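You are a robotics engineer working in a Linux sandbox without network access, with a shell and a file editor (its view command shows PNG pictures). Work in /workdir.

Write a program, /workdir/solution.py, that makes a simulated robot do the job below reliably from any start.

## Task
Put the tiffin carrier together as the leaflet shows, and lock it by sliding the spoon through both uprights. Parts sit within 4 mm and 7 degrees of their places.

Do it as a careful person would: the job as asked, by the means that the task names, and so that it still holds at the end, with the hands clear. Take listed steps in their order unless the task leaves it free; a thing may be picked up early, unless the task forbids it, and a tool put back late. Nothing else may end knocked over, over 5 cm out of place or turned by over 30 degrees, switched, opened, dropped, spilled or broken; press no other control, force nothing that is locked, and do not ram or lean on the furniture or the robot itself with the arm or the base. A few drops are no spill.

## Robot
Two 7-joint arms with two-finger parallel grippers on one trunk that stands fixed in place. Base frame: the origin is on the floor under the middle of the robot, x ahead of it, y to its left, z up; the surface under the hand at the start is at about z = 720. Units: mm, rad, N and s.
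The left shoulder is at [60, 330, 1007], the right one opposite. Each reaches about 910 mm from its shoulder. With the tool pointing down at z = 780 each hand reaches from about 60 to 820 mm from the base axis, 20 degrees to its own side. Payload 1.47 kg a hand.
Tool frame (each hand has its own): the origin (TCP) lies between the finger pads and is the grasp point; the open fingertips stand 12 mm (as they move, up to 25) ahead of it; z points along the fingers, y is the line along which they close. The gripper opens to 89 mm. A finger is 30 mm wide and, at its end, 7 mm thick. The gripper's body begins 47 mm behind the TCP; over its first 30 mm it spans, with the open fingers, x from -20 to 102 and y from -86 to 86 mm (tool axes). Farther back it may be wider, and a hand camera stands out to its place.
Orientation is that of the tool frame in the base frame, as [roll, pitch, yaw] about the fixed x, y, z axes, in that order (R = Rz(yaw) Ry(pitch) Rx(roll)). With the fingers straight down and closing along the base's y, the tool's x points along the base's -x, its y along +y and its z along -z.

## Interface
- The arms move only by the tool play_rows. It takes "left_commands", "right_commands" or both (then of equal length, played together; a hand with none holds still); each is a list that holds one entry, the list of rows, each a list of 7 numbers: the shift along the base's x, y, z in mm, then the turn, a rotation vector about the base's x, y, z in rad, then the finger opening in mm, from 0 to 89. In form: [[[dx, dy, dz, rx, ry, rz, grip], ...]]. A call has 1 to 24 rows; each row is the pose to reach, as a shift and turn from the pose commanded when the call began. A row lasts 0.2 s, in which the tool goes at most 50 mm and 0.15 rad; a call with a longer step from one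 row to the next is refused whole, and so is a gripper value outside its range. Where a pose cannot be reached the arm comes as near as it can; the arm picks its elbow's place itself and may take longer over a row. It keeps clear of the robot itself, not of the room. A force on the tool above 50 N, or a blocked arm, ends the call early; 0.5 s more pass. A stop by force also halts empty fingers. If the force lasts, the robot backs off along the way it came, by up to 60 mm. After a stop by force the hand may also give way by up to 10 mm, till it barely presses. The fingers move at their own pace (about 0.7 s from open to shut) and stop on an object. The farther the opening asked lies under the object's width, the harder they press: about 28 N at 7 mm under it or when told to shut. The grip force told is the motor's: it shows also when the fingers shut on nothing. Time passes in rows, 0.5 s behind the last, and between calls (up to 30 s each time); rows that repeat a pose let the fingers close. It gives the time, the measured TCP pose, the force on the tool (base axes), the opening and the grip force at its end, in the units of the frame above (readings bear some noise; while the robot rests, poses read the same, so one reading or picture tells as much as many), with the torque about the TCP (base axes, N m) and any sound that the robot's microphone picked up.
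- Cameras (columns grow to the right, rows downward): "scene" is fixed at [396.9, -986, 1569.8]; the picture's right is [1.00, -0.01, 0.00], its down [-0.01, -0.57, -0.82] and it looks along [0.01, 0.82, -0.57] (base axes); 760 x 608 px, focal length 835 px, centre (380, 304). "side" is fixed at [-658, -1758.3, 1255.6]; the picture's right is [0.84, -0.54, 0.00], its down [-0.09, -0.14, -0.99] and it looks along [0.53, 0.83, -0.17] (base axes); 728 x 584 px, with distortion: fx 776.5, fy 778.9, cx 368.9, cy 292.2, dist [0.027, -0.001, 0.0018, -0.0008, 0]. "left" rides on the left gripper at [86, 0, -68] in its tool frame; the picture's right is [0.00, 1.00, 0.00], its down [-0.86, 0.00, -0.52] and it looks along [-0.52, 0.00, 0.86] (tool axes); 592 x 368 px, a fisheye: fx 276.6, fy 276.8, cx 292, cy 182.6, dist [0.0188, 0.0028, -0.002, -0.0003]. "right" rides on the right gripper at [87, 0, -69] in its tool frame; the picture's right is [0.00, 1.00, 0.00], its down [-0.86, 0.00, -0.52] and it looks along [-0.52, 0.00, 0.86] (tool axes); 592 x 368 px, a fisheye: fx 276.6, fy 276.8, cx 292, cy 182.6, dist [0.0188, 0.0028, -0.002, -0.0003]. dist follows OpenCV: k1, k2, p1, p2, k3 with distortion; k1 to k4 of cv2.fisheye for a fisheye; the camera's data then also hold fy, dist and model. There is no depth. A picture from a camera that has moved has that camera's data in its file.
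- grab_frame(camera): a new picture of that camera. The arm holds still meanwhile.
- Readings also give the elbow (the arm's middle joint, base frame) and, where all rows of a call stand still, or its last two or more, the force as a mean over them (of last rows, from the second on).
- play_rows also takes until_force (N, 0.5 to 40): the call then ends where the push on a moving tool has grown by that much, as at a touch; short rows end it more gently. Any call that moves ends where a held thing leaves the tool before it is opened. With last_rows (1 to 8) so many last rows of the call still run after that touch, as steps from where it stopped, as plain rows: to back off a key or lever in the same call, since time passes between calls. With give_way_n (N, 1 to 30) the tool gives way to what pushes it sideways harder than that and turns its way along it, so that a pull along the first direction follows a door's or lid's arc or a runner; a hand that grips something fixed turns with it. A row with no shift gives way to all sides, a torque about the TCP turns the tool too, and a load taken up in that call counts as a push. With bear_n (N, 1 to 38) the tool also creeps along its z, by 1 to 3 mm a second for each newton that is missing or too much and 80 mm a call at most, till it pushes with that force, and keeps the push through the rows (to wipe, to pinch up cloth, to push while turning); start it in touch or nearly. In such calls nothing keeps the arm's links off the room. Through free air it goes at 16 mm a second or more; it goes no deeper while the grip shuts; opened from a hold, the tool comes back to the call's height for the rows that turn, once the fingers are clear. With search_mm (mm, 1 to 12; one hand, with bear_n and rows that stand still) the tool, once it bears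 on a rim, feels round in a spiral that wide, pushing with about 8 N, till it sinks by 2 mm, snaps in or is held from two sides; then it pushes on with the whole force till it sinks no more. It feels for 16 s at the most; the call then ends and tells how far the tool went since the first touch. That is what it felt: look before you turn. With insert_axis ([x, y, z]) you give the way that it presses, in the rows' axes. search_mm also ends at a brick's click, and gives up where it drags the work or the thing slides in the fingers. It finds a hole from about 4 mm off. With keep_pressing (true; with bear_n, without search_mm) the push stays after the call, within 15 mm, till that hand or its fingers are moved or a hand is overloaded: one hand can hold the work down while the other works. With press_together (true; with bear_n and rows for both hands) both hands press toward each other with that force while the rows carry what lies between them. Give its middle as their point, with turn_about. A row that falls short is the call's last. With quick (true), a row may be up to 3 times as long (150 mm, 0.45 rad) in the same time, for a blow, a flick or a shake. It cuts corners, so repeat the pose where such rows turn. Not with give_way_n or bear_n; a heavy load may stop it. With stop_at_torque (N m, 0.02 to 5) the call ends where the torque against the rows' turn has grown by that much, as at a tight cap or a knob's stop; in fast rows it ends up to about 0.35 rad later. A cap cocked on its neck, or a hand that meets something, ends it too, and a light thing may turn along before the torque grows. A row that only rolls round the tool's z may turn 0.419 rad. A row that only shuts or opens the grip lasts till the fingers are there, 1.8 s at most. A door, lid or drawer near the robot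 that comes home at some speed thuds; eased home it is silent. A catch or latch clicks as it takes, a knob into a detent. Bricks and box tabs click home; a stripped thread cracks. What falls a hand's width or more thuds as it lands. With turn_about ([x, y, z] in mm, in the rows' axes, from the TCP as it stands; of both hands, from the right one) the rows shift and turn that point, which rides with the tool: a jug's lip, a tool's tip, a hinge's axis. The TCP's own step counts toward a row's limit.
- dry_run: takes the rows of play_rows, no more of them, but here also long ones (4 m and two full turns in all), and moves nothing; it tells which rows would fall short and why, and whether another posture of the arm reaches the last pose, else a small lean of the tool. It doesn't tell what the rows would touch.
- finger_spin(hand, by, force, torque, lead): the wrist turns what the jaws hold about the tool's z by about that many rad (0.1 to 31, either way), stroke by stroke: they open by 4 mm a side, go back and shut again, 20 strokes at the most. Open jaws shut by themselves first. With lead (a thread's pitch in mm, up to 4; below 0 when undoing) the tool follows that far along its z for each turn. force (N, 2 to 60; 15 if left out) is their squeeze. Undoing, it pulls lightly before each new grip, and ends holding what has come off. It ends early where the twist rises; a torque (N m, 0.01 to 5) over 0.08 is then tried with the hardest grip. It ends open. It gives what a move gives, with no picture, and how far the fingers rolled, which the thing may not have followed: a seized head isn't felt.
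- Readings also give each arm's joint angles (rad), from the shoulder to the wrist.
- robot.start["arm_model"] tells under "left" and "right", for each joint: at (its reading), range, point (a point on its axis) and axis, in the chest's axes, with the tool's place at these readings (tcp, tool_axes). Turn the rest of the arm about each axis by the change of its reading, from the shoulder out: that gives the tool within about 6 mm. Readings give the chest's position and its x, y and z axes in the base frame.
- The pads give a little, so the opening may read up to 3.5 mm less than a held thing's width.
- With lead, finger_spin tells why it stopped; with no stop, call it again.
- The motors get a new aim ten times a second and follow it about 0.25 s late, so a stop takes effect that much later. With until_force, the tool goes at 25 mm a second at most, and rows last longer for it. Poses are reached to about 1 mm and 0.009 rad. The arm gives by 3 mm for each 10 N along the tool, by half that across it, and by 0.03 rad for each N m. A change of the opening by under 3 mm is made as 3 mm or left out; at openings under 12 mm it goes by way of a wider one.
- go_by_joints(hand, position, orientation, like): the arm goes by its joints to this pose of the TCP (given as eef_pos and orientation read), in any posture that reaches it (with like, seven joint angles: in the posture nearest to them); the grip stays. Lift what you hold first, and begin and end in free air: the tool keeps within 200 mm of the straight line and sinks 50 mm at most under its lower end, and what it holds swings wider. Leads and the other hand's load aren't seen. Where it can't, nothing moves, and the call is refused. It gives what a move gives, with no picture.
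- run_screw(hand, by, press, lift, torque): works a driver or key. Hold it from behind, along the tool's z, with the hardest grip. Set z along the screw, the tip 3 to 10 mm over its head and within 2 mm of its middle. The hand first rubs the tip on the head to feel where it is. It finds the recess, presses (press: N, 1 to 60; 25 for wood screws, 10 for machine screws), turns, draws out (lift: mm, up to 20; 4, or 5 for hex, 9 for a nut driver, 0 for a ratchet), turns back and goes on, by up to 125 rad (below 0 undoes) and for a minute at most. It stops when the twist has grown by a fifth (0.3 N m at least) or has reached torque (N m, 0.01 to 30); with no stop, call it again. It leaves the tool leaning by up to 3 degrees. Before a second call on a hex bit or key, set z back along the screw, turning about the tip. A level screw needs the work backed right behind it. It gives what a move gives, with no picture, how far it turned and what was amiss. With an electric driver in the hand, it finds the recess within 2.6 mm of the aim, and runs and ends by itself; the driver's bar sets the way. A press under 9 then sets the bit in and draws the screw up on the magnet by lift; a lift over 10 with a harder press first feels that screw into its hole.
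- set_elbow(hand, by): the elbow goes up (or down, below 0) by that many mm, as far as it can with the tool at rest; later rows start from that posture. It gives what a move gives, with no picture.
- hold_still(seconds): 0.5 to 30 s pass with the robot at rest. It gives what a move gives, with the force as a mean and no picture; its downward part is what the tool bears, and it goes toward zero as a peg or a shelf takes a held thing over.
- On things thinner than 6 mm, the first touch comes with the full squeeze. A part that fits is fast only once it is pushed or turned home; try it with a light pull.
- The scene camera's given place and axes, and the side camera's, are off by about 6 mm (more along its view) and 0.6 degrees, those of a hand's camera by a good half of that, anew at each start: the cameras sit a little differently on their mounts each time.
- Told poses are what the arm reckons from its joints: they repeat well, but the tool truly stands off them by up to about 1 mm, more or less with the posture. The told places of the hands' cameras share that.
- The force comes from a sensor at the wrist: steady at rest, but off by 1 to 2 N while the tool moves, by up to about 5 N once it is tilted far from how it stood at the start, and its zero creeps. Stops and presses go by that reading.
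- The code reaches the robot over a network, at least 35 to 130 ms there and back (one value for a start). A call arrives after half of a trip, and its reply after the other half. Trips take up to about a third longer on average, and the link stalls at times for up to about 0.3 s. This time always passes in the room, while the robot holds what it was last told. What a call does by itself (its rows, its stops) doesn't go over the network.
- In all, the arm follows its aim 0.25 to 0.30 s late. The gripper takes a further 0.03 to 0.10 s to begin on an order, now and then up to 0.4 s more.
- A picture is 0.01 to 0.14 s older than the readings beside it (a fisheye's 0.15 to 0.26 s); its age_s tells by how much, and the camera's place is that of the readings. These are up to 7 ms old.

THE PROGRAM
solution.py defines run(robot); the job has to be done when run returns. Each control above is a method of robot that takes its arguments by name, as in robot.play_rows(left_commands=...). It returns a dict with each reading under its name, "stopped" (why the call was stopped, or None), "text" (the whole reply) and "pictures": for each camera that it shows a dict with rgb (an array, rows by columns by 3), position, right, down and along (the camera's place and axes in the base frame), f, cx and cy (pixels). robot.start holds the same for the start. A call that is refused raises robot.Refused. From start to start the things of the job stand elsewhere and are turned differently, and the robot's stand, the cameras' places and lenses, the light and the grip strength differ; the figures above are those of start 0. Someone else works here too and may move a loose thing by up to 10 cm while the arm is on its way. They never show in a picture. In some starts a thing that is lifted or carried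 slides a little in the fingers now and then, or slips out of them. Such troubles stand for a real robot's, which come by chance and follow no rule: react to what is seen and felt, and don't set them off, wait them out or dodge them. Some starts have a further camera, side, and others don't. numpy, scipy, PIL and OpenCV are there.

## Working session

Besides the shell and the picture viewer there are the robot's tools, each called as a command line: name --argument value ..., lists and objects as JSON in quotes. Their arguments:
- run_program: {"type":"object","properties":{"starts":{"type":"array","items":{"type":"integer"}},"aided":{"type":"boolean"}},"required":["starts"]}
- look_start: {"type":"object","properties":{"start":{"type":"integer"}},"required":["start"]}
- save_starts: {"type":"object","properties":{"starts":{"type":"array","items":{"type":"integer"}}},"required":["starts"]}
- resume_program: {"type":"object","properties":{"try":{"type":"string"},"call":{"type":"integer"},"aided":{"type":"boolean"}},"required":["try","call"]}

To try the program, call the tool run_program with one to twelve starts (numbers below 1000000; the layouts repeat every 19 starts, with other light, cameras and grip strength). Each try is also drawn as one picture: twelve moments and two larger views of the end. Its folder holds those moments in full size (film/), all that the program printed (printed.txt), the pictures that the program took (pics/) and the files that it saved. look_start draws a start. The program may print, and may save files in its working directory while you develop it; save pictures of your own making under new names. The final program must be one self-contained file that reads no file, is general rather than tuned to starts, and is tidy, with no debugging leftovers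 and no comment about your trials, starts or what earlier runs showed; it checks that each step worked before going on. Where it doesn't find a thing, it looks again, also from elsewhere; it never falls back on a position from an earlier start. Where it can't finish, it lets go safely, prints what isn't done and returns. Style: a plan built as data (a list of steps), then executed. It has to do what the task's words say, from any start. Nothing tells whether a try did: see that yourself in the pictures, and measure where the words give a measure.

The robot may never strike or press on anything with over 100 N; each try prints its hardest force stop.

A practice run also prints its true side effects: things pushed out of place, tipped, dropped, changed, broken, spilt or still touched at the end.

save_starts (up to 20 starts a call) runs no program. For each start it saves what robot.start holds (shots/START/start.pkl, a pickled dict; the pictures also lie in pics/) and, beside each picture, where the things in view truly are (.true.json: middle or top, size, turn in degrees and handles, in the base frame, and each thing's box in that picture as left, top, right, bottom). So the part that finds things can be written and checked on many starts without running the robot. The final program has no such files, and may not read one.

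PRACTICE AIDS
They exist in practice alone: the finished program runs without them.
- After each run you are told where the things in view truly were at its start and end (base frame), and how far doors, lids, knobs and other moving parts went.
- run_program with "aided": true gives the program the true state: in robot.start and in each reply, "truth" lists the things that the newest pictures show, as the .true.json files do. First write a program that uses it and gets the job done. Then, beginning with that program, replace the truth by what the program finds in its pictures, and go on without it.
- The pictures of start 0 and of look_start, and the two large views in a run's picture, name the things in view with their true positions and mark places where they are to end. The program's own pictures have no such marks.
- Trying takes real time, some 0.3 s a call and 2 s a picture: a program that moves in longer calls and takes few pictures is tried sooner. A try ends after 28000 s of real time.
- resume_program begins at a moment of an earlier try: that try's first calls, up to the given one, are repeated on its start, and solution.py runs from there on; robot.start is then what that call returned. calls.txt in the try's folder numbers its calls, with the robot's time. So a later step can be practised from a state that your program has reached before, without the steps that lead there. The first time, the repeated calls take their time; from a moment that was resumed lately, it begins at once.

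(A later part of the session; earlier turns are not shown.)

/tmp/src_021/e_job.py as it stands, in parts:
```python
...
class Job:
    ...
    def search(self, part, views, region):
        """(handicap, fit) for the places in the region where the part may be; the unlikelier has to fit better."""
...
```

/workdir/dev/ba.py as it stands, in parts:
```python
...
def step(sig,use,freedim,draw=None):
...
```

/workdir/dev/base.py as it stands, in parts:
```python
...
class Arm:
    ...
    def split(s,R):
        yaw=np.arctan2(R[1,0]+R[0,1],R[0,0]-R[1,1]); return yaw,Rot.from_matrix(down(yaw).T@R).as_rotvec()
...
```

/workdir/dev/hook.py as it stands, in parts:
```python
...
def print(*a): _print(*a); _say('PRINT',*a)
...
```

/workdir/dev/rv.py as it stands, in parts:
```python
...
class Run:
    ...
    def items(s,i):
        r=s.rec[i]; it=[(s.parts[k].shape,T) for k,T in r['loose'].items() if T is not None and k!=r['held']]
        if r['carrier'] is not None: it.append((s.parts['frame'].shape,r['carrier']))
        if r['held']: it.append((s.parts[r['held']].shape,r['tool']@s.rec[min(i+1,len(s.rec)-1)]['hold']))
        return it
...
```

View /workdir/runs/021_start128/film.png

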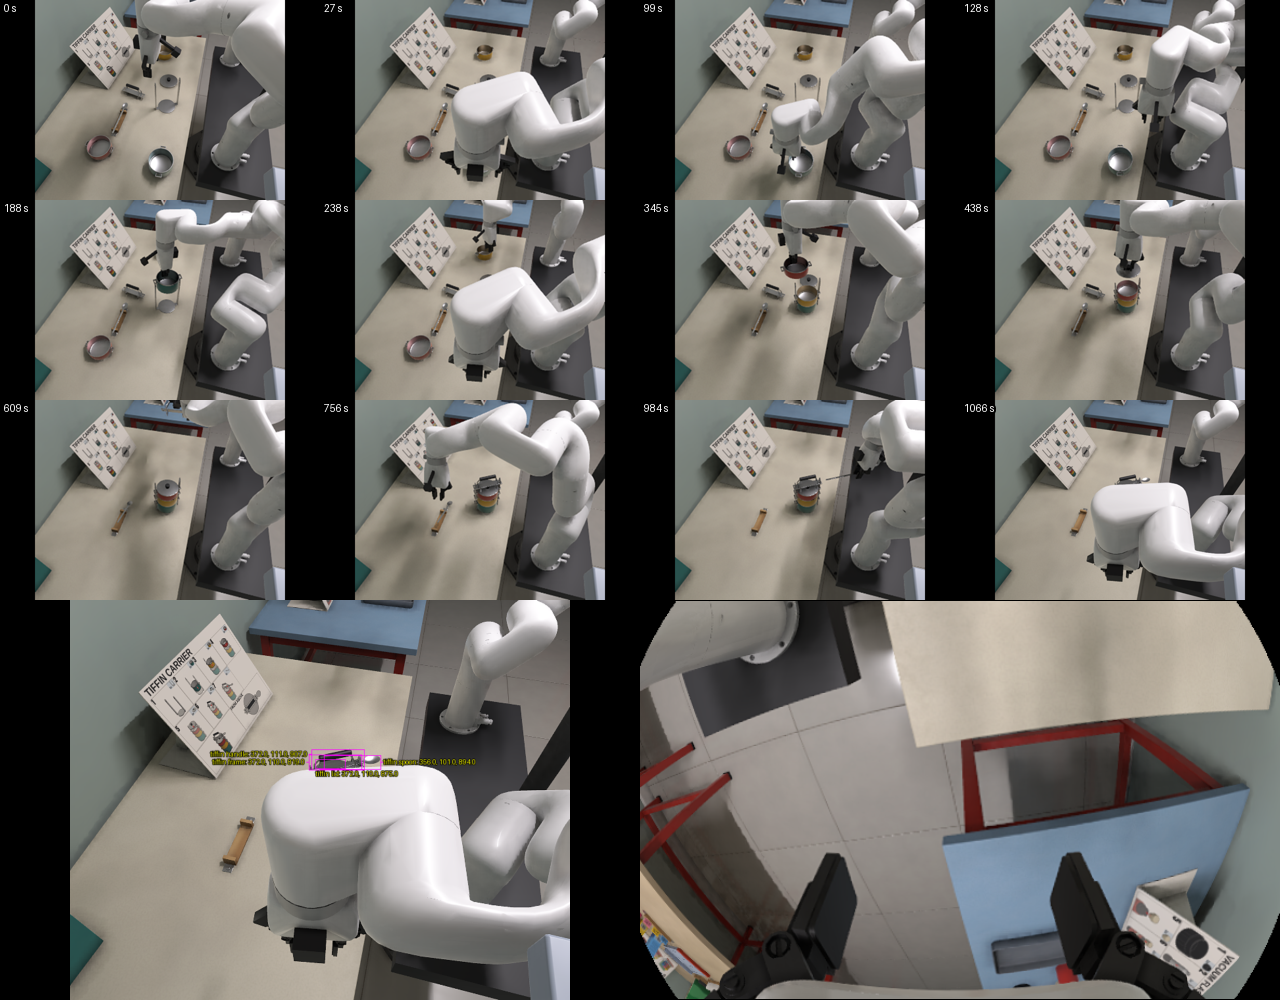

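```bash
cd /workdir && cat > dev/t_seat.py <<'EOF'
# offsets of the seated parts from the frame's axis: aimed, true, measured (base axes)
import sys,re,glob,numpy as np
np.set_printoptions(precision=1,suppress=True,linewidth=160)
def vec(s): return np.array(list(map(float,s.split())))
def R(a): a=np.radians(a); return np.array([[np.cos(a),-np.sin(a)],[np.sin(a),np.cos(a)]])
rows={}
for pat in sys.argv[1:]:
  for f in sorted(glob.glob(f'runs/{pat}*/log.txt')):
    out=[]
    for l in open(f):
        if 'STEP' in l: step=l.split('STEP ')[1].strip()
        m=re.search(r'(align|spot carrier).* \[(\S+ \S+)( \S+)?\] (\S+) err \[(.*?)\]',l)
        if m:
            car=vec(m[2]); yaw=float(m[4]); ec=vec(m[5])[:2]
            if m[1]=='align': ea=ec
        m=re.search(r'hold .* err \[(.*?)\]',l)
        if m: eh=vec(m[1])[:2]
        m=re.search(r'let go \[(.*?)\]',l)
        if m: aim=R(yaw)@vec(m[1])[:2]
        m=re.search(r'spot (\w+ tin|lid|handle) .* \[(\S+ \S+ \S+)\] (\S+) err \[(.*?)\]',l)
        if m: p=vec(m[2])[:2]; ep=vec(m[4])[:2]
        if re.search(r' home .* True',l) and step!='spoon':
            true=(p-ep)-(car-ec); meas=p-car
            out.append('%s aim%s true%s meas%s'%(step[0],aim,true,meas)); rows.setdefault(step,[]).append(np.r_[aim,true,meas,ea,eh,ec,ep])
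    if '-v' in sys.argv: print(f[5:-8],' | '.join(out))
for k,a in rows.items():
    a=np.array(a); print(k,len(a))
    for n,b in (('aim',a[:,0:2]),('true',a[:,2:4]),('meas',a[:,4:6]),('true-aim',a[:,2:4]-a[:,0:2]),('meas-true',a[:,4:6]-a[:,2:4]),('e_align',a[:,6:8]),('e_hold',a[:,8:10]),('e_car',a[:,10:12]),('e_part',a[:,12:14])):
        print('   %-10s mean'%n,b.mean(0),'sd',b.std(0),'max %.1f'%np.linalg.norm(b,axis=1).max())
EOF
python dev/t_seat.py 021 -v | head -12; python dev/t_seat.py 020 021 016
```

```text
021_start124 d aim[ 0.8 -0.2] true[ 1.  -0.1] meas[ 0.5 -0.9] | m aim[ 0.5 -1.3] true[ 1.1 -1.1] meas[ 0.7 -2.1] | s aim[ 0.5 -1.9] true[ 0.1 -2.3] meas[ 0.6 -2.7] | l aim[ 1.3 -1.8] true[ 1.  -2.9] meas[ 1.1 -2.1] | h aim[-0.1  0.4] true[-0.1 -0.3] meas[-0.3 -0.4]
021_start125 d aim[ 0.6 -0.2] true[1.  0.1] meas[0.9 0. ] | m aim[ 1. -0.] true[ 1.2 -0.1] meas[ 1.2 -0.3] | s aim[ 2.2 -0.1] true[ 1.3 -0.2] meas[ 2.4 -0.8] | l aim[ 2.4 -0. ] true[2.1 0.9] meas[2.1 0.5] | h aim[ 0.2 -0.1] true[ 0.  -0.1] meas[ 0.7 -1. ]
021_start128 d aim[-0.3 -0.2] true[ 0.1 -0.9] meas[-0.4  0.1] | m aim[-0.4  0.2] true[0.2 0.1] meas[0.2 0.3] | s aim[ 0.7 -0.5] true[-0.1 -1.1] meas[ 0.3 -0.1] | l aim[ 0.4 -0.2] true[0.1 0. ] meas[ 0.3 -0.3] | h aim[0.4 0.6] true[-0.2  1.1] meas[0. 1.]
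021_start131 d aim[0.6 0. ] true[0.9 0.2] meas[0.4 0.2] | m aim[0.3 0.8] true[ 0.  -0.1] meas[-0.1  0.6] | s aim[0.3 0.5] true[0.9 0. ] meas[0.7 0.6] | l aim[0.6 0.7] true[1. 1.] meas[0.4 0.9] | h aim[-0.1 -0.1] true[-0.1 -0.2] meas[-0.7 -0.2]
021_start132 d aim[0.5 0.8] true[-0.1  2.1] meas[0.4 1.4] | m aim[1.2 1.3] true[1.  1.2] meas[0.9 0.6] | s aim[1.2 0. ] true[1.2 0.2] meas[ 1.5 -0.1] | l aim[ 1.8 -0.4] true[1.1 0.1] meas[ 1.1 -0.3] | h aim[-0.   0.4] true[-0.2  0.8] meas[-0.3  0.3]
021_start133 d aim[ 0.4 -0.1] true[ 0.9 -0.1] meas[ 0.9 -0.2] | m aim[ 1.2 -0.1] true[ 1.2 -0.1] meas[1.4 0.4] | s aim[1.2 0.4] true[0.9 0. ] meas[0.4 0.5] | l aim[0.7 0.2] true[1.1 1.1] meas[0.5 1.5] | h aim[ 0.  -0.5] true[-0.2 -1.1] meas[-0.3 -0.7]
021_start134 d aim[ 0.3 -0.4] true[ 0.1 -1.1] meas[ 0.  -1.3] | m aim[-0.1 -1.7] true[ 0.4 -2. ] meas[ 0.1 -2.2] | s aim[ 0.4 -2. ] true[ 0.9 -2.4] meas[-0.2 -2.9] | l aim[ 0.1 -2.5] true[ 0.  -2.9] meas[-0.1 -2.9] | h aim[-0.2 -0.1] true[-0.2 -0.3] meas[-0.1 -1.4]
021_start135 d aim[0.6 0.2] true[1.  0.1] meas[1.4 0.4] | m aim[1.1 0.4] true[1.2 0. ] meas[ 1.3 -0.1] | s aim[ 1.  -0.3] true[ 0.7 -0.2] meas[ 0.1 -0.3] | l aim[ 0.7 -0.3] true[2.  0.1] meas[2. 0.] | h aim[0.4 0.4] true[-0.2 -0.2] meas[-0.1  0. ]
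021_start136 d aim[0.1 0.5] true[-0.1 -0.1] meas[-0.4  0. ] | m aim[-0.1  0.2] true[-0.9 -0.1] meas[-0.4 -0.6] | s aim[-0.1 -0.7] true[-1.1 -1.3] meas[-0.9 -2.1] | l aim[-1.1 -1.7] true[-1.9 -1.8] meas[-1.6 -1.8] | h aim[ 0.4 -0. ] true[-0.2 -0.4] meas[-0.5 -1.5]
021_start137 d aim[0.5 0.8] true[0.1 0.1] meas[-0.8  1.3] | m aim[-0.4  1.9] true[0.1 2.3] meas[-1.2  2.8] | s aim[-0.9  1.8] true[-1.   1.1] meas[-1.8  2. ] | l aim[-1.4  1.5] true[-1.   1.9] meas[-1.7  2.9] | h aim[-0.1  0.2] true[-0.5 -0.2] meas[-1.2 -0.1]
021_start138 d aim[0.4 0.3] true[ 0.9 -1.1] meas[ 0.2 -0.5] | m aim[ 0.6 -0.2] true[ 2.  -0.2] meas[ 0.7 -0.6] | s aim[ 0.5 -0.7] true[ 2.2 -1.1] meas[ 1.2 -0.8] | l aim[ 1.9 -1.1] true[-0.1 -1.1] meas[ 1.  -1.4] | h aim[-0.4  0.2] true[-1.   0.7] meas[-0.3  0.1]
021_start139 d aim[0.6 0.4] true[ 0.9 -0.1] meas[ 0.2 -0.4] | m aim[0.3 0.2] true[1.  0.1] meas[ 0.1 -0.4] | s aim[ 0.3 -1.1] true[ 0.8 -1.3] meas[-0.7 -2.1] | l aim[-0.1 -2. ] true[ 0. -2.] meas[-0.8 -1.6] | h aim[ 0.2 -0.4] true[-0.4 -0.1] meas[-0.9 -1. ]
deep tin 36
   aim        mean [0.4 0. ] sd [0.3 0.4] max 1.0
   true       mean [ 0.5 -0.1] sd [0.6 0.8] max 2.2
   meas       mean [ 0.3 -0.1] sd [0.6 0.8] max 1.8
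   true-aim   mean [ 0.2 -0.2] sd [0.5 0.6] max 1.9
   meas-true  mean [-0.2  0.1] sd [0.6 0.6] max 1.6
   e_align    mean [ 0.1 -0.1] sd [0.5 0.5] max 2.4
   e_hold     mean [-0.1  0.2] sd [0.5 0.5] max 1.9
   e_car      mean [ 0.1 -0. ] sd [0.6 0.5] max 2.4
   e_part     mean [-0.1  0. ] sd [0.6 0.7] max 1.9
medium tin 36
   aim        mean [0.4 0. ] sd [0.6 0.9] max 2.0
   true       mean [ 0.6 -0. ] sd [0.8 1. ] max 2.5
   meas       mean [ 0.4 -0.1] sd [0.9 1.1] max 3.0
   true-aim   mean [ 0.1 -0.1] sd [0.5 0.5] max 1.4
   meas-true  mean [-0.2 -0.1] sd [0.5 0.5] max 1.5
   e_align    mean [0.  0.2] sd [0.7 0.7] max 1.9
   e_hold     mean [0.1 0.1] sd [0.5 0.5] max 1.7
   e_car      mean [0.1 0.3] sd [0.8 0.6] max 2.4
   e_part     mean [-0.1  0.2] sd [0.6 0.7] max 2.2
shallow tin 35
   aim        mean [ 0.7 -0.3] sd [1.  0.9] max 3.4
   true       mean [ 0.7 -0.6] sd [0.9 0.9] max 2.6
   meas       mean [ 0.5 -0.6] sd [1.  1.1] max 2.9
   true-aim   mean [ 0.  -0.2] sd [0.8 0.4] max 1.8
   meas-true  mean [-0.2 -0. ] sd [0.6 0.6] max 1.7
   e_align    mean [ 0.1 -0.1] sd [0.5 0.5] max 1.8
   e_hold     mean [0.2 0.1] sd [0.6 0.6] max 2.0
   e_car      mean [ 0.2 -0.1] sd [0.6 0.5] max 1.8
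   e_part     mean [ 0.  -0.1] sd [0.6 0.6] max 1.6
lid 35
   aim        mean [ 0.7 -0.6] sd [1.  0.9] max 3.2
   true       mean [ 0.6 -0.5] sd [1.1 1.3] max 3.2
   meas       mean [ 0.6 -0.4] sd [1.1 1.4] max 3.4
   true-aim   mean [-0.1  0.2] sd [0.6 0.7] max 2.0
   meas-true  mean [0. 0.] sd [0.4 0.5] max 1.2
   e_align    mean [ 0.1 -0.1] sd [0.5 0.4] max 1.3
   e_hold     mean [ 0.2 -0.2] sd [0.6 0.7] max 1.8
   e_car      mean [ 0.1 -0. ] sd [0.5 0.4] max 1.3
   e_part     mean [0.1 0. ] sd [0.6 0.4] max 1.4
handle 35
   aim        mean [0.2 0. ] sd [0.3 0.3] max 0.7
   true       mean [-0.2 -0.1] sd [0.4 0.6] max 1.6
   meas       mean [-0.2 -0.3] sd [0.4 0.5] max 1.6
   true-aim   mean [-0.4 -0.2] sd [0.4 0.4] max 1.4
   meas-true  mean [ 0.  -0.2] sd [0.4 0.4] max 1.1
   e_align    mean [-0.  -0.1] sd [0.5 0.5] max 1.6
   e_hold     mean [ 0.2 -0. ] sd [0.4 0.5] max 1.3
   e_car      mean [ 0.  -0.1] sd [0.5 0.6] max 1.6
   e_part     mean [ 0.1 -0.2] sd [0.5 0.6] max 1.6
```

```bash
cd /workdir && awk '/STEP handle/{f=1} f' runs/021_start128/log.txt | grep -v "hold_still\|check \[\|align" | cut -c1-230 | head -120; awk '/STEP medium/{f=1} /STEP shallow/{f=0} f' runs/021_start137/log.txt | cut -c1-200
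```

```text
203 474s ######## STEP handle
204 474s === grasp handle left [0.0 0.0 64.0] [0.00 -0.00 -1.00] [1.00 0.00 0.00] twin 180
205 479s    TRUE handle at [570.0 75.0 756.0 -11.0 0.0] [720.0, 793.0] tool [569 76 1013] w 43.2
208 488s spot handle [59] True 1:0.51[0.57 0.44]331 1:0.18[0.18 0.16]374 0:0.72[0.75 0.68]332 last 0.72[0.75 0.68]332 [570.2 75.1 720.0] 169.2 err [0.2 0.1 0.3] yaw 0.2 tilt 0.0/0
211 494s spot handle [60] True  last 0.63[0.57 0.68]345 [569.6 74.8 720.0] 169.3 err [-0.4 -0.2 0.3] yaw 0.3 tilt 0.0/0
214 499s    TRUE handle in tool [1.0 0.4 27.9 -0.4 0.0] [745.0, 818.0] tool [569 75 809] w 15.6
215 499s hold [61] handle kept 0.61[0.59 0.60]238 slid 0.62[0.61 0.60]243 NEW [0.6 0.1 63.1] [0.1 0.0 0.1] cant 0 w 15.6 err [-0.2 0.3 1.1] yaw 0.5 tilt 0.2/0
216 503s play_rows stopped in row 11 (left hand): the held thing left the tool; the comma ['heard: thud'] [569.6 75.1 1014.8] F [-0.30 0.70 0.20] w 0.0
216 503s    TRUE handle in tool [6.6 -106.0 263.7 7.6 77.0] [723.0, 779.0] tool [570 75 1015] w 0.0
216 503s PRINT Setback: the handle has left the fingers.
217 504s    TRUE handle at [591.0 138.0 741.0 34.0 89.0] [720.0, 762.0] tool [570 75 1015] w 44.4
227 522s spot handle [62, 63, 64, 65] True 1:0.28[0.31 0.24]293 1:0.41[0.42 0.38]728 3:0.13[0.10 0.19]843 5:0.52[0.60 0.45]760 0:0.04[0.08 0.02]812 last 0.04[0.08 0.02]812 [610.5 106.9 741.6] 33.8 err [-0.7 -0.9 1.0] yaw -0.2 tilt
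231 550s spot handle [66, 67] True 1:0.30[0.25 0.36]299 1:0.49[0.53 0.44]449 5:0.57[0.64 0.49]470 0:0.57[0.67 0.48]466 last 0.57[0.67 0.48]466 [610.7 107.3 741.2] 33.6 err [-0.4 -0.5 0.9] yaw -0.4 tilt 88.8/89
231 550s home handle False [-129.35 239.69 1.55] TRULY [203.7 -85.3 -15.3] yaw 4 tilt 89
232 550s === grasp handle left [70.0 -15.0 21.6] [0.00 1.00 0.00] [1.00 0.00 0.00] twin 0
236 567s spot handle [68] True 1:0.19[0.21 0.16]289 1:0.31[0.32 0.29]287 0:0.65[0.77 0.54]293 last 0.65[0.77 0.54]293 [612.2 107.2 742.2] 33.8 err [1.1 -0.7 2.3] yaw -0.2 tilt 88.4/89
239 573s spot handle [69] True  last 0.49[0.74 0.34]184 [612.5 107.0 741.5] 33.9 err [1.3 -0.8 1.8] yaw -0.1 tilt 87.9/89
242 578s    TRUE handle in tool [-70.9 -15.5 16.6 0.1 88.0] [745.0, 787.0] tool [659 163 782] w 4.0
243 578s hold [70] handle kept 0.50[0.68 0.35]69 slid 0.52[0.56 0.40]38 NEW [-69.9 21.5 15.6] [-89.3 0.4 -0.0] cant 0 w 4.0 err [1.4 0.0 1.4] yaw -0.4 tilt 87.3/88
243 578s === put down False [612.5 107.0 741.5]
245 585s    TRUE handle in tool [-70.3 -15.0 17.0 0.6 73.0] [1009.0, 1070.0] tool [538 47 1051] w 4.0
246 590s    TRUE handle in tool [-71.6 -14.8 16.6 0.1 50.0] [1064.0, 1143.0] tool [362 -124 1107] w 4.0
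247 592s    TRUE handle in tool [-71.6 -14.6 15.8 0.1 46.0] [1074.0, 1155.0] tool [330 -154 1117] w 4.0
249 598s    TRUE handle in tool [1.6 0.8 118.2 -179.8 46.0] [1074.0, 1155.0] tool [400 -259 1199] w 88.8
249 598s === meet True ('left', '[330 -154 1117]', 'z', '[-0.01 -0.70 -0.71]', 'x', '[-1.00 0.00 0.01]') ('right', '[400 -259 1199]', 'z', '[0.01 0.71 -0.71]', 'x', '[1.00 -0.00 0.00]')
251 598s hold [71, 72] handle kept 0.55[0.65 0.46]361 slid 0.59[0.63 0.53]326 NEW [-70.8 25.2 15.2] [-90.3 -0.3 0.9] cant 0 w 4.0 err [-0.4 2.8 -2.1] yaw 0.7 tilt 45.9/46
252 603s    TRUE handle in tool [-0.5 1.3 69.4 179.6 46.0] [1074.0, 1155.0] tool [403 -225 1164] w 44.4
254 603s hold [73, 74] handle kept 0.62[0.61 0.61]367 slid 0.62[0.61 0.61]367 NEW [-71.6 24.5 15.0] [-90.3 0.5 0.0] cant 0 w 4.0 err [-0.2 2.4 -1.5] yaw -0.1 tilt 46.0/46
255 608s    TRUE handle in tool [0.2 0.5 25.0 -180.0 46.0] [1074.0, 1155.0] tool [402 -194 1133] w 44.4
257 610s    TRUE handle in tool [-71.5 -14.2 15.2 0.1 46.0] [1074.0, 1155.0] tool [330 -155 1116] w 32.0
258 613s    TRUE handle in tool [-72.1 -14.0 85.8 0.1 46.0] [1074.0, 1155.0] tool [330 -106 1167] w 32.0
259 618s    TRUE handle in tool [742.3 25.9 -53.5 -99.9 46.0] [1074.0, 1155.0] tool [300 560 1060] w 32.0
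260 618s hold [75] handle kept 0.55[0.52 0.57]236 slid 0.57[0.57 0.55]230 NEW [0.1 -0.4 62.7] [0.5 0.2 -0.1] cant 0 w 15.2 err [0.3 1.4 -0.7] yaw 0.0 tilt 46.2/46
260 618s === handed over True right err [0.3 1.4 -0.7] yaw 0.0 tilt 46.2/46
261 620s    TRUE handle in tool [-0.1 0.3 24.9 -179.9 46.0] [1074.0, 1155.0] tool [402 -194 1133] w 15.2
262 620s hold [76] handle kept 0.55[0.53 0.56]236 slid 0.57[0.53 0.60]230  [0.1 -0.4 62.7] [0.5 0.2 -0.1] cant 0 w 15.2 err [0.3 1.3 -0.8] yaw -0.1 tilt 46.1/46
264 627s    TRUE handle in tool [-0.0 1.2 25.8 179.6 1.0] [952.0, 1027.0] tool [409 -53 1015] w 15.2
265 627s hold [77] handle kept 0.70[0.62 0.78]237 slid 0.71[0.64 0.75]235  [0.1 -0.4 62.7] [0.5 0.2 -0.1] cant 0 w 15.2 err [-0.4 1.2 -0.6] yaw 0.3 tilt 0.3/1
267 631s hold [78] handle kept 0.63[0.51 0.78]237 slid 0.65[0.56 0.75]230  [0.1 -0.4 62.7] [0.5 0.2 -0.1] cant 0 w 15.2 err [-0.8 0.3 -0.9] yaw 0.3 tilt 0.2/1
267 631s spot carrier [78] True 1:0.61[0.68 0.55]434 0:0.61[0.68 0.55]434 last 0.61[0.68 0.55]434 [371.7 110.8 720.0] 30.4 err [-0.3 0.8 0.0] yaw 0.4 tilt 0.0/0
267 631s spot carrier [77, 78] True  last 0.62[0.65 0.58]911 [371.2 110.9 720.0] 30.6 err [-0.8 0.9 0.0] yaw 0.6 tilt 0.0/0
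268 640s    TRUE handle in tool [0.1 1.0 25.9 -179.9 1.0] [952.0, 1027.0] tool [371 111 1015] w 15.2
270 643s hold [79] handle kept 0.64[0.59 0.68]236 slid 0.65[0.60 0.67]233  [0.1 -0.4 62.7] [0.5 0.2 -0.1] cant 0 w 15.2 err [-0.7 1.2 -1.0] yaw -0.2 tilt 0.2/1
272 647s hold [80] handle kept 0.65[0.60 0.68]236 slid 0.66[0.60 0.69]233  [0.1 -0.4 62.7] [0.5 0.2 -0.1] cant 0 w 15.2 err [-1.0 1.0 -0.5] yaw -0.2 tilt 0.2/1
276 654s hold [81] handle kept 0.62[0.61 0.60]231 slid 0.62[0.61 0.60]227  [0.1 -0.4 62.7] [0.5 0.2 -0.1] cant 0 w 15.2 err [-1.0 0.8 -0.2] yaw -0.2 tilt 0.2/1
280 660s hold [82] handle kept 0.58[0.58 0.56]229 slid 0.59[0.59 0.55]224  [0.1 -0.4 62.7] [0.5 0.2 -0.1] cant 0 w 15.2 err [-0.7 1.0 -1.1] yaw -0.2 tilt 0.2/1
281 664s play_rows stopped in row 11 (right hand): the force on the tool changed by as mu [] [370.9 111.3 933.9] F [0.80 -0.60 1.30] w 15.2
281 664s let go [0.6 0.3 151.2] TRULY [0.0 0.0 151.7] yaw 1 tilt 1
282 666s    TRUE handle at [372.0 111.0 907.0 -150.0 0.0] [871.0, 944.0] tool [371 111 934] w 44.0
288 675s spot carrier [83, 84] True  last 0.54[0.61 0.48]715 [371.1 111.1 720.0] 30.5 err [-0.9 1.1 0.0] yaw 0.5 tilt 0.0/0
288 675s spot handle [83, 84] True  last 0.64[0.68 0.60]686 [371.1 112.1 871.7] 30.7 err [-0.7 1.0 1.0] yaw 0.7 tilt 0.3/0
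288 675s home handle True [1.14 0.96 0.01] TRULY [0.5 0.9 150.7] yaw 0 tilt 0
288 675s PRINT The handle is in place.
288 675s ######## STEP spoon
289 680s    TRUE spoon at [568.0 213.0 747.0 -89.0 18.0] [716.0, 778.0] tool [300 -520 1060] w 44.0
290 680s === grasp spoon left [77.3 0.0 6.0] [-0.15 -0.00 -0.99] [0.99 -0.00 -0.15] twin 0
294 695s spot spoon [85] True 1:0.44[0.70 0.30]166 1:0.57[0.51 0.60]158 0:0.17[0.13 0.19]120 last 0.17[0.13 0.19]120 [564.8 216.2 722.5] -87.4 err [-3.2 3.2 -26.1] yaw 1.6 tilt 0.0/18
294 695s PRINT Setback: the spoon has moved.
299 702s spot spoon [86, 87] True  last 0.47[0.34 0.71]221 [563.4 215.5 722.5] -86.7 err [-4.6 2.5 -26.1] yaw 2.3 tilt 0.0/18
299 702s home spoon False [-236.56 173.33 1.10] TRULY [221.2 -8.8 28.6] yaw 61 tilt 18
300 702s === grasp spoon left [71.7 0.0 25.0] [0.00 -0.00 -1.00] [0.00 1.00 0.00] twin 0
304 718s spot spoon [88] True 1:0.55[0.63 0.46]198 1:0.67[0.71 0.59]191 0:0.31[0.22 0.46]198 last 0.31[0.22 0.46]198 [550.8 213.2 722.5] -78.5 err [-17.2 0.2 -26.1] yaw 10.5 tilt 0.0/18
304 718s PRINT Setback: the spoon has moved.
309 726s spot spoon [89, 90] False  last 0.23[0.13 0.56]240 [550.8 213.2 722.5] -78.5 err [-17.2 0.2 -26.1] yaw 10.5 tilt 0.0/18
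309 726s spot spoon [89, 90] True 1:0.56[0.75 0.42]258 1:0.70[0.73 0.64]242 5:0.81[0.82 0.77]254 0:0.23[0.13 0.56]240 last 0.23[0.13 0.56]240 [567.0 211.4 749.6] -88.9 err [-1.0 -1.2 1.1] yaw 0.1 tilt 18.0/18
313 737s spot spoon [91, 92] True 1:0.43[0.37 0.49]233 1:0.62[0.54 0.70]220 5:0.82[0.81 0.79]245 0:0.81[0.81 0.79]246 last 0.81[0.81 0.79]246 [566.7 211.2 749.0] -89.1 err [-1.3 -1.3 0.5] yaw -0.1 tilt 18.5/18
313 737s === face up False 0.81[0.81 0.79]499 rim 6.3 err [-1.3 -1.3 0.5] yaw -0.1 tilt 18.5/18
313 737s home spoon False [-237.20 147.22 1.10] TRULY [221.2 -8.8 28.6] yaw 61 tilt 18
314 737s === grasp spoon left [-30.0 -0.0 25.0] [0.00 0.00 -1.00] [-1.00 0.00 0.00] twin 0
319 760s spot spoon [93] True 1:0.57[0.64 0.48]204 1:0.51[0.55 0.44]179 0:0.81[0.79 0.78]176 last 0.81[0.79 0.78]176 [567.3 210.9 748.6] -89.3 err [-0.7 -1.6 0.1] yaw -0.3 tilt 17.5/18
322 766s spot spoon [94] True  last 0.83[0.82 0.81]189 [567.4 211.2 749.5] -89.1 err [-0.6 -1.3 1.0] yaw -0.1 tilt 17.6/18
326 775s    TRUE spoon in tool [-29.5 0.5 14.7 -180.0 19.0] [738.0, 804.0] tool [567 237 794] w 7.6
327 775s hold [95] spoon kept 0.67[0.73 0.35]95 slid 0.67[0.74 0.34]95 NEW [-29.8 0.0 11.4] [0.2 0.0 -179.9] cant -0 w 7.6 err [-0.5 -2.8 9.5] yaw 0.1 tilt 17.6/29
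329 778s play_rows stopped in row 8 (left hand): the held thing left the tool; the comman ['heard: thud'] [565.7 233.6 1014.3] F [-0.10 0.70 -0.30] w 0.0
329 778s    TRUE spoon in tool [-91.8 2.8 251.3 -179.3 7.0] [733.0, 762.0] tool [566 234 1014] w 0.0
329 778s meet raised []
329 778s tell_side raised []
329 778s PRINT Setback: the spoon has left the fingers.
330 779s    TRUE spoon at [566.0 220.0 750.0 -89.0 20.0] [715.0, 785.0] tool [566 234 1014] w 24.0
341 800s spot spoon [96, 97, 98, 99] True 1:0.31[0.47 0.22]471 1:0.52[0.47 0.58]447 3:0.30[0.21 0.27]30 5:0.77[0.76 0.77]469 0:0.17[0.49 0.09]474 last 0.17[0.49 0.09]474 [565.2 218.5 752.3] -89.1 err [-0.9 -1.0 0.8] yaw -0.1 tilt 
346 820s spot spoon [100, 101] True 1:0.42[0.37 0.44]233 1:0.60[0.52 0.66]220 5:0.81[0.81 0.79]248 0:0.81[0.81 0.78]248 last 0.81[0.81 0.78]248 [565.3 218.4 752.4] -89.0 err [-0.7 -1.0 0.9] yaw 0.0 tilt 20.7/20
346 820s === face up False 0.79[0.78 0.79]717 rim 7.3 err [-0.7 -1.0 0.9] yaw 0.0 tilt 20.7/20
346 820s home spoon False [-239.65 143.43 1.11] TRULY [223.0 -1.7 31.6] yaw 61 tilt 20
347 820s === grasp spoon left [-30.0 -0.0 25.0] [0.00 0.00 -1.00] [-1.00 0.00 0.00] twin 0
352 839s spot spoon [102] True 1:0.52[0.52 0.47]200 1:0.44[0.53 0.34]177 0:0.82[0.83 0.76]175 last 0.82[0.83 0.76]175 [565.5 218.9 752.4] -89.2 err [-0.5 -0.6 0.9] yaw -0.2 tilt 20.0/20
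355 845s spot spoon [103] True  last 0.84[0.83 0.81]188 [565.5 218.7 752.3] -89.4 err [-0.5 -0.8 0.8] yaw -0.4 tilt 19.9/20
359 855s    TRUE spoon in tool [-29.8 1.0 13.4 179.6 20.0] [740.0, 810.0] tool [565 244 798] w 7.6
360 855s hold [104] spoon kept 0.62[0.75 0.21]92 slid 0.67[0.75 0.34]93 NEW [-30.7 0.2 10.8] [-1.0 -0.0 -179.8] cant -0 w 7.6 err [-0.8 -1.2 0.6] yaw 0.6 tilt 19.2/20
362 860s    TRUE spoon in tool [-29.8 0.1 13.2 -180.0 20.0] [990.0, 1048.0] tool [507 129 1039] w 7.6
363 866s    TRUE spoon in tool [-29.8 0.2 13.5 179.7 33.0] [1042.0, 1081.0] tool [424 -36 1075] w 7.6
364 870s    TRUE spoon in tool [-30.9 -0.1 13.6 179.7 45.0] [1076.0, 1101.0] tool [369 -142 1098] w 7.6
366 875s    TRUE spoon in tool [-51.2 2.7 110.4 -1.0 45.0] [1076.0, 1101.0] tool [452 -228 1168] w 88.4
366 875s === meet True ('left', '[369 -142 1098]', 'z', '[-0.01 -0.71 -0.71]', 'x', '[-1.00 0.01 -0.00]') ('right', '[452 -228 1168]', 'z', '[-0.00 0.71 -0.71]', 'x', '[1.00 -0.00 -0.00]')
368 875s hold [105, 106] spoon kept 0.77[0.76 0.74]195 slid 0.77[0.76 0.74]195 NEW [-30.6 0.0 10.7] [-0.7 -0.0 -179.9] cant -0 w 7.6 err [-0.3 1.0 0.8] yaw 0.7 tilt 45.0/45
369 880s    TRUE spoon in tool [379.7 35.1 -29.2 -81.0 45.0] [1076.0, 1101.0] tool [300 -520 1060] w 88.4
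369 880s === side ['0.60[0.68 0.49]94', '0.33[0.61 0.19]96'] err [-0.3 1.0 0.8] yaw 0.7 tilt 45.0/45
370 886s    TRUE spoon in tool [-29.8 0.1 17.6 177.0 27.0] [1030.0, 1064.0] tool [456 32 1063] w 7.6
371 891s    TRUE spoon in tool [-29.0 0.4 17.1 179.6 9.0] [995.0, 1025.0] tool [547 216 1027] w 7.6
372 894s    TRUE spoon in tool [-29.7 0.1 17.5 -179.9 7.0] [983.0, 1010.0] tool [579 282 1014] w 7.6
376 910s play_rows stopped in row 21 (left hand): the force on the tool changed by as muc [] [579.3 281.1 767.1] F [-0.10 0.00 0.00] w 7.6
376 910s let go [250.1 14.6 36.0] TRULY [251.1 19.0 30.6] yaw 60 tilt 6
377 911s    TRUE spoon at [580.0 252.0 744.0 -90.0 0.0] [741.0, 747.0] tool [579 281 767] w 23.6
378 914s === put down True [579.1 251.1 745.6]
383 921s spot spoon [107, 108] True  last 0.76[0.80 0.70]240 [578.3 252.6 745.6] -89.9 err [-1.7 0.6 0.0] yaw 0.1 tilt 0.0/0
383 921s home spoon False [-268.20 151.01 1.04] TRULY [251.1 19.0 25.6] yaw 60 tilt 0
384 921s === grasp spoon left [77.3 0.0 6.0] [-0.15 -0.00 -0.99] [0.99 -0.00 -0.15] twin 0
389 940s spot spoon [109] True 1:0.83[0.85 0.77]133 1:0.34[0.52 0.22]117 0:0.82[0.85 0.77]133 last 0.82[0.85 0.77]133 [578.8 251.5 745.6] -90.0 err [-1.2 -0.5 0.0] yaw 0.0 tilt 0.0/0
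392 946s spot spoon [110] True  last 0.81[0.79 0.79]91 [579.0 252.0 745.6] -90.0 err [-1.0 0.0 0.0] yaw 0.0 tilt 0.0/0
395 950s    TRUE spoon in tool [-75.3 -1.3 19.4 -0.2 0.0] [766.0, 772.0] tool [579 176 777] w 26.4
396 950s hold [111] spoon kept 0.81[0.81 0.75]78 slid 0.81[0.81 0.75]78 NEW [-75.6 -0.5 17.3] [-0.0 -8.4 -0.4] cant -0 w 26.4 err [-0.8 0.0 0.5] yaw -0.1 tilt 0.4/0
399 959s hold [112] spoon kept 0.71[0.75 0.62]78 slid 0.70[0.74 0.62]79  [-75.6 -0.5 17.3] [-0.0 -8.4 -0.4] cant -0 w 26.4 err [-0.8 -0.3 1.1] yaw -0.3 tilt 0.2/0
400 962s    TRUE spoon in tool [-75.1 0.1 21.4 -0.0 8.0] [995.0, 1013.0] tool [332 274 1014] w 26.4
401 962s hold [113] spoon kept 0.36[0.82 0.19]78 slid 0.82[0.86 0.73]81 NEW [-74.8 -0.2 18.7] [-0.0 -11.1 -0.2] cant -7 w 26.4 err [-0.4 -0.6 1.0] yaw -0.2 tilt 2.4/8
401 962s spot carrier [113] True 1:0.64[0.71 0.57]632 0:0.64[0.72 0.57]629 last 0.64[0.72 0.57]629 [372.2 110.0 720.0] 30.4 err [0.2 -0.1 0.0] yaw 0.4 tilt 0.0/0
401 962s spot carrier [112, 113] True  last 0.57[0.64 0.51]1254 [371.5 110.2 720.1] 30.3 err [-0.5 0.2 0.1] yaw 0.3 tilt 0.0/0
406 989s    TRUE spoon in tool [-95.3 179.7 230.3 -98.9 8.0] [890.0, 901.0] tool [486 -29 1030] w 88.4
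408 991s watcher [485.8 -28.9 1030.1] -51 0.58[0.67 0.51]668 [0.8 -0.1 1.1 0.0 -0.0 -0.0]
410 991s hold [115, 116] spoon kept 0.61[0.54 0.67]162 slid 0.64[0.71 0.55]161 NEW [-76.1 -0.1 21.2] [-0.0 -11.9 -0.2] cant -8 w 26.4 err [0.9 1.1 -0.4] yaw 0.2 tilt 0.7/8
411 995s    TRUE spoon in tool [-75.4 -0.3 21.5 0.1 8.0] [892.0, 903.0] tool [147 -24 903] w 26.4
416 1001s hold [117, 118] spoon kept 0.65[0.68 0.59]164 slid 0.66[0.68 0.61]163 NEW [-76.0 -0.0 21.3] [-0.0 -12.0 -0.2] cant -8 w 26.4 err [0.8 1.4 -0.3] yaw -0.3 tilt 0.2/8
56 154s ######## STEP medium tin
57 154s === grasp medium tin right [0.0 -51.0 42.0] [0.00 -0.00 -1.00] [1.00 0.00 0.00] twin 180
58 159s    TRUE medium tin at [425.0 -351.0 746.0 -15.0 0.0] [720.0, 772.0] tool [410 -399 1014] w 35.9
61 169s spot medium tin [17] True 1:0.61[0.62 0.57]218 0:0.41[0.40 0.40]218 last 0.41[0.40 0.40]218 [426.1 -351.4 720.0] 165.5 err [1.1 -0.4 -0.0] yaw 0.5 tilt 0.0/0
64 175s spot medium tin [18] True  last 0.55[0.46 0.66]198 [426.1 -351.1 720.0] 165.4 err [1.1 -0.1 0.0] yaw 0.4 tilt 0.0/0
67 180s    TRUE medium tin in tool [-1.7 -50.1 16.2 0.6 0.0] [744.0, 797.0] tool [413 -401 787] w 4.7
68 180s hold [19] medium tin kept 0.72[0.72 0.68]194 slid 0.72[0.75 0.67]191 NEW [0.3 -49.7 41.5] [-0.4 -0.6 0.2] cant 0 w 4.7 err [1.6 -0.6 0.6] yaw -0.5 tilt 0.5/0
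71 188s hold [20] medium tin kept 0.77[0.80 0.72]192 slid 0.77[0.80 0.72]191  [0.3 -49.7 41.5] [-0.4 -0.6 0.2] cant 0 w 4.7 err [0.6 -0.0 0.9] yaw -0.4 tilt 0.2/1
73 192s hold [21] medium tin kept 0.75[0.79 0.68]192 slid 0.75[0.80 0.68]190  [0.3 -49.7 41.5] [-0.4 -0.6 0.2] cant 0 w 4.7 err [0.7 0.7 1.7] yaw -0.4 tilt 0.2/1
73 192s spot carrier [21] True 1:0.55[0.60 0.49]307 0:0.55[0.60 0.49]307 last 0.55[0.60 0.49]307 [399.5 41.8 720.0] 77.2 err [2.5 -0.2 0.0] yaw -0.8 tilt 0.0/0
73 192s spot carrier [20, 21] True  last 0.60[0.62 0.56]555 [399.2 42.2 720.0] 76.9 err [2.2 0.1 0.0] yaw -1.1 tilt 0.0/0
76 200s hold [22] medium tin kept 0.78[0.79 0.75]191 slid 0.79[0.79 0.75]190  [0.3 -49.7 41.5] [-0.4 -0.6 0.2] cant 0 w 4.7 err [0.4 -0.1 1.8] yaw 0.0 tilt 0.4/1
76 200s check [22] 0.61[0.59 0.60]179 [-0.5 -0.1]
76 200s align 0.59[0.63 0.56]734 0.35[0.13 0.57]319 [398.8 42.4] 77.3 err [1.8 0.4 0.0] yaw -0.7 tilt 0.0/0
79 205s hold [23] medium tin kept 0.74[0.78 0.68]191 slid 0.75[0.78 0.69]190  [0.3 -49.7 41.5] [-0.4 -0.6 0.2] cant 0 w 4.7 err [0.1 0.0 1.3] yaw -0.4 tilt 0.3/1
79 205s check [23] 0.63[0.62 0.61]210 [-0.5 -0.3]
79 205s align 0.60[0.63 0.57]945 0.42[0.23 0.59]421 [398.7 42.4] 77.4 err [1.7 0.4 0.0] yaw -0.6 tilt 0.0/0
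80 208s hold_still  [] [448.0 31.3 928.3] F [0.00 0.00 -1.10] w 4.7
82 212s hold_still  [] [447.4 31.5 910.4] F [0.10 -0.10 -1.00] w 4.7
83 212s hold [24] medium tin kept 0.70[0.79 0.61]182 slid 0.71[0.80 0.61]181  [0.3 -49.7 41.5] [-0.4 -0.6 0.2] cant 0 w 4.7 err [0.4 0.1 1.4] yaw -0.4 tilt 0.3/1
83 212s check [24] 0.60[0.61 0.57]212 [-0.7 -0.5]
85 218s hold [25] medium tin kept 0.75[0.76 0.71]140 slid 0.76[0.76 0.72]140  [0.3 -49.7 41.5] [-0.4 -0.6 0.2] cant 0 w 4.7 err [1.0 0.4 1.2] yaw -0.4 tilt 0.3/1
85 218s check [25] 0.54[0.49 0.58]228 [-0.5 -0.5]
86 220s play_rows stopped in row 7 (right hand): the force on the tool changed by as muc [] [447.3 33.2 825.5] F [0.00 -0.30 0.10] w 4.7
86 220s    TRUE medium tin in tool [-1.2 -51.0 19.2 0.6 1.0] [780.0, 833.0] tool [447 33 826] w 4.7
87 222s play_rows stopped in row 6 (right hand): the force on the tool changed by as muc [] [447.0 32.5 825.9] F [-0.20 -0.70 0.80] w 4.7
87 222s PRINT Setback: the medium tin has stopped 5 mm short.
88 227s    TRUE medium tin in tool [-0.6 -50.3 25.2 0.6 1.0] [881.0, 935.0] tool [446 33 933] w 4.7
91 232s hold [26] medium tin kept 0.22[0.14 0.48]191 slid 0.75[0.76 0.71]195 NEW [0.2 -49.6 49.5] [-0.3 -0.4 0.2] cant 0 w 4.7 err [0.1 0.6 1.7] yaw -0.4 tilt 0.3/1
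94 236s hold [27] medium tin kept 0.75[0.76 0.71]195 slid 0.75[0.76 0.71]195  [0.2 -49.6 49.5] [-0.3 -0.4 0.2] cant 0 w 4.7 err [0.2 0.0 1.7] yaw -0.9 tilt 0.2/1
96 239s hold [28] medium tin kept 0.74[0.77 0.70]195 slid 0.75[0.77 0.70]195  [0.2 -49.6 49.5] [-0.3 -0.4 0.2] cant 0 w 4.7 err [0.3 0.3 1.6] yaw -0.9 tilt 0.3/1
96 239s spot carrier [28] True 1:0.52[0.59 0.46]307 0:0.53[0.59 0.46]307 last 0.53[0.59 0.46]307 [399.5 41.4 720.0] 77.2 err [2.5 -0.6 0.0] yaw -0.8 tilt 0.0/0
96 239s spot carrier [27, 28] True  last 0.55[0.61 0.49]487 [399.3 41.8 720.0] 76.9 err [2.3 -0.3 0.0] yaw -1.1 tilt 0.0/0
97 244s    TRUE medium tin in tool [-0.3 -50.4 30.0 1.1 1.0] [958.0, 1011.0] tool [447 31 1014] w 4.7
99 247s hold [29] medium tin kept 0.24[0.29 0.18]194 slid 0.78[0.75 0.78]196 NEW [0.2 -49.6 53.7] [-0.3 -0.2 0.3] cant 0 w 4.7 err [1.0 -0.0 1.9] yaw -0.9 tilt 0.2/1
99 247s check [29] 0.59[0.58 0.58]168 [-0.6 0.3]
99 247s align 0.54[0.61 0.49]650 0.34[0.06 0.48]232 [398.6 42.1] 77.4 err [1.6 0.1 0.0] yaw -0.6 tilt 0.0/0
102 253s hold [30] medium tin kept 0.72[0.74 0.68]195 slid 0.72[0.74 0.68]195  [0.2 -49.6 53.7] [-0.3 -0.2 0.3] cant 0 w 4.7 err [0.6 0.5 1.7] yaw -0.9 tilt 0.2/1
102 253s check [30] 0.61[0.63 0.57]181 [0.1 -0.1]
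102 253s align 0.56[0.61 0.52]835 0.34[0.06 0.54]326 [398.4 42.1] 77.6 err [1.4 0.1 0.0] yaw -0.4 tilt 0.0/0
103 255s hold_still  [] [447.1 31.3 940.2] F [-0.10 -0.20 -1.00] w 4.7
105 260s hold_still  [] [446.8 31.7 922.0] F [0.10 -0.10 -0.90] w 4.7
106 260s hold [31] medium tin kept 0.71[0.75 0.64]184 slid 0.71[0.75 0.64]185  [0.2 -49.6 53.7] [-0.3 -0.2 0.3] cant 0 w 4.7 err [1.2 0.4 1.3] yaw -0.3 tilt 0.2/1
106 260s check [31] 0.61[0.65 0.56]199 [0.3 -0.2]
108 265s hold [32] medium tin kept 0.71[0.72 0.67]144 slid 0.72[0.72 0.67]144  [0.2 -49.6 53.7] [-0.3 -0.2 0.3] cant 0 w 4.7 err [1.4 0.6 1.7] yaw -0.5 tilt 0.2/1
108 265s check [32] 0.60[0.57 0.62]230 [-0.7 -0.2]
109 268s play_rows stopped in row 8 (right hand): the force on the tool changed by as muc [] [446.3 33.2 835.5] F [0.20 -0.20 0.00] w 4.7
110 270s play_rows stopped in row 8 (right hand): the force on the tool changed by as muc [] [446.4 33.1 835.4] F [-0.50 -0.20 0.60] w 4.7
110 270s let go [1.8 0.8 61.8] TRULY [1.7 1.4 60.0] yaw 0 tilt 0
111 271s    TRUE medium tin at [397.0 44.0 806.0 78.0 0.0] [780.0, 832.0] tool [446 33 835] w 35.9
117 281s spot carrier [33, 34] True  last 0.64[0.65 0.60]400 [399.4 42.1 720.0] 76.3 err [2.4 0.1 0.0] yaw -1.7 tilt 0.0/0
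117 281s spot medium tin [33, 34] True  last 0.64[0.65 0.61]348 [398.2 44.9 781.2] 77.7 err [1.1 0.6 1.2] yaw -0.3 tilt 0.6/0
117 281s home medium tin True [1.39 3.03 0.03] TRULY [2.0 0.4 60.0] yaw 0 tilt 0
117 281s PRINT The medium tin is in place.
```

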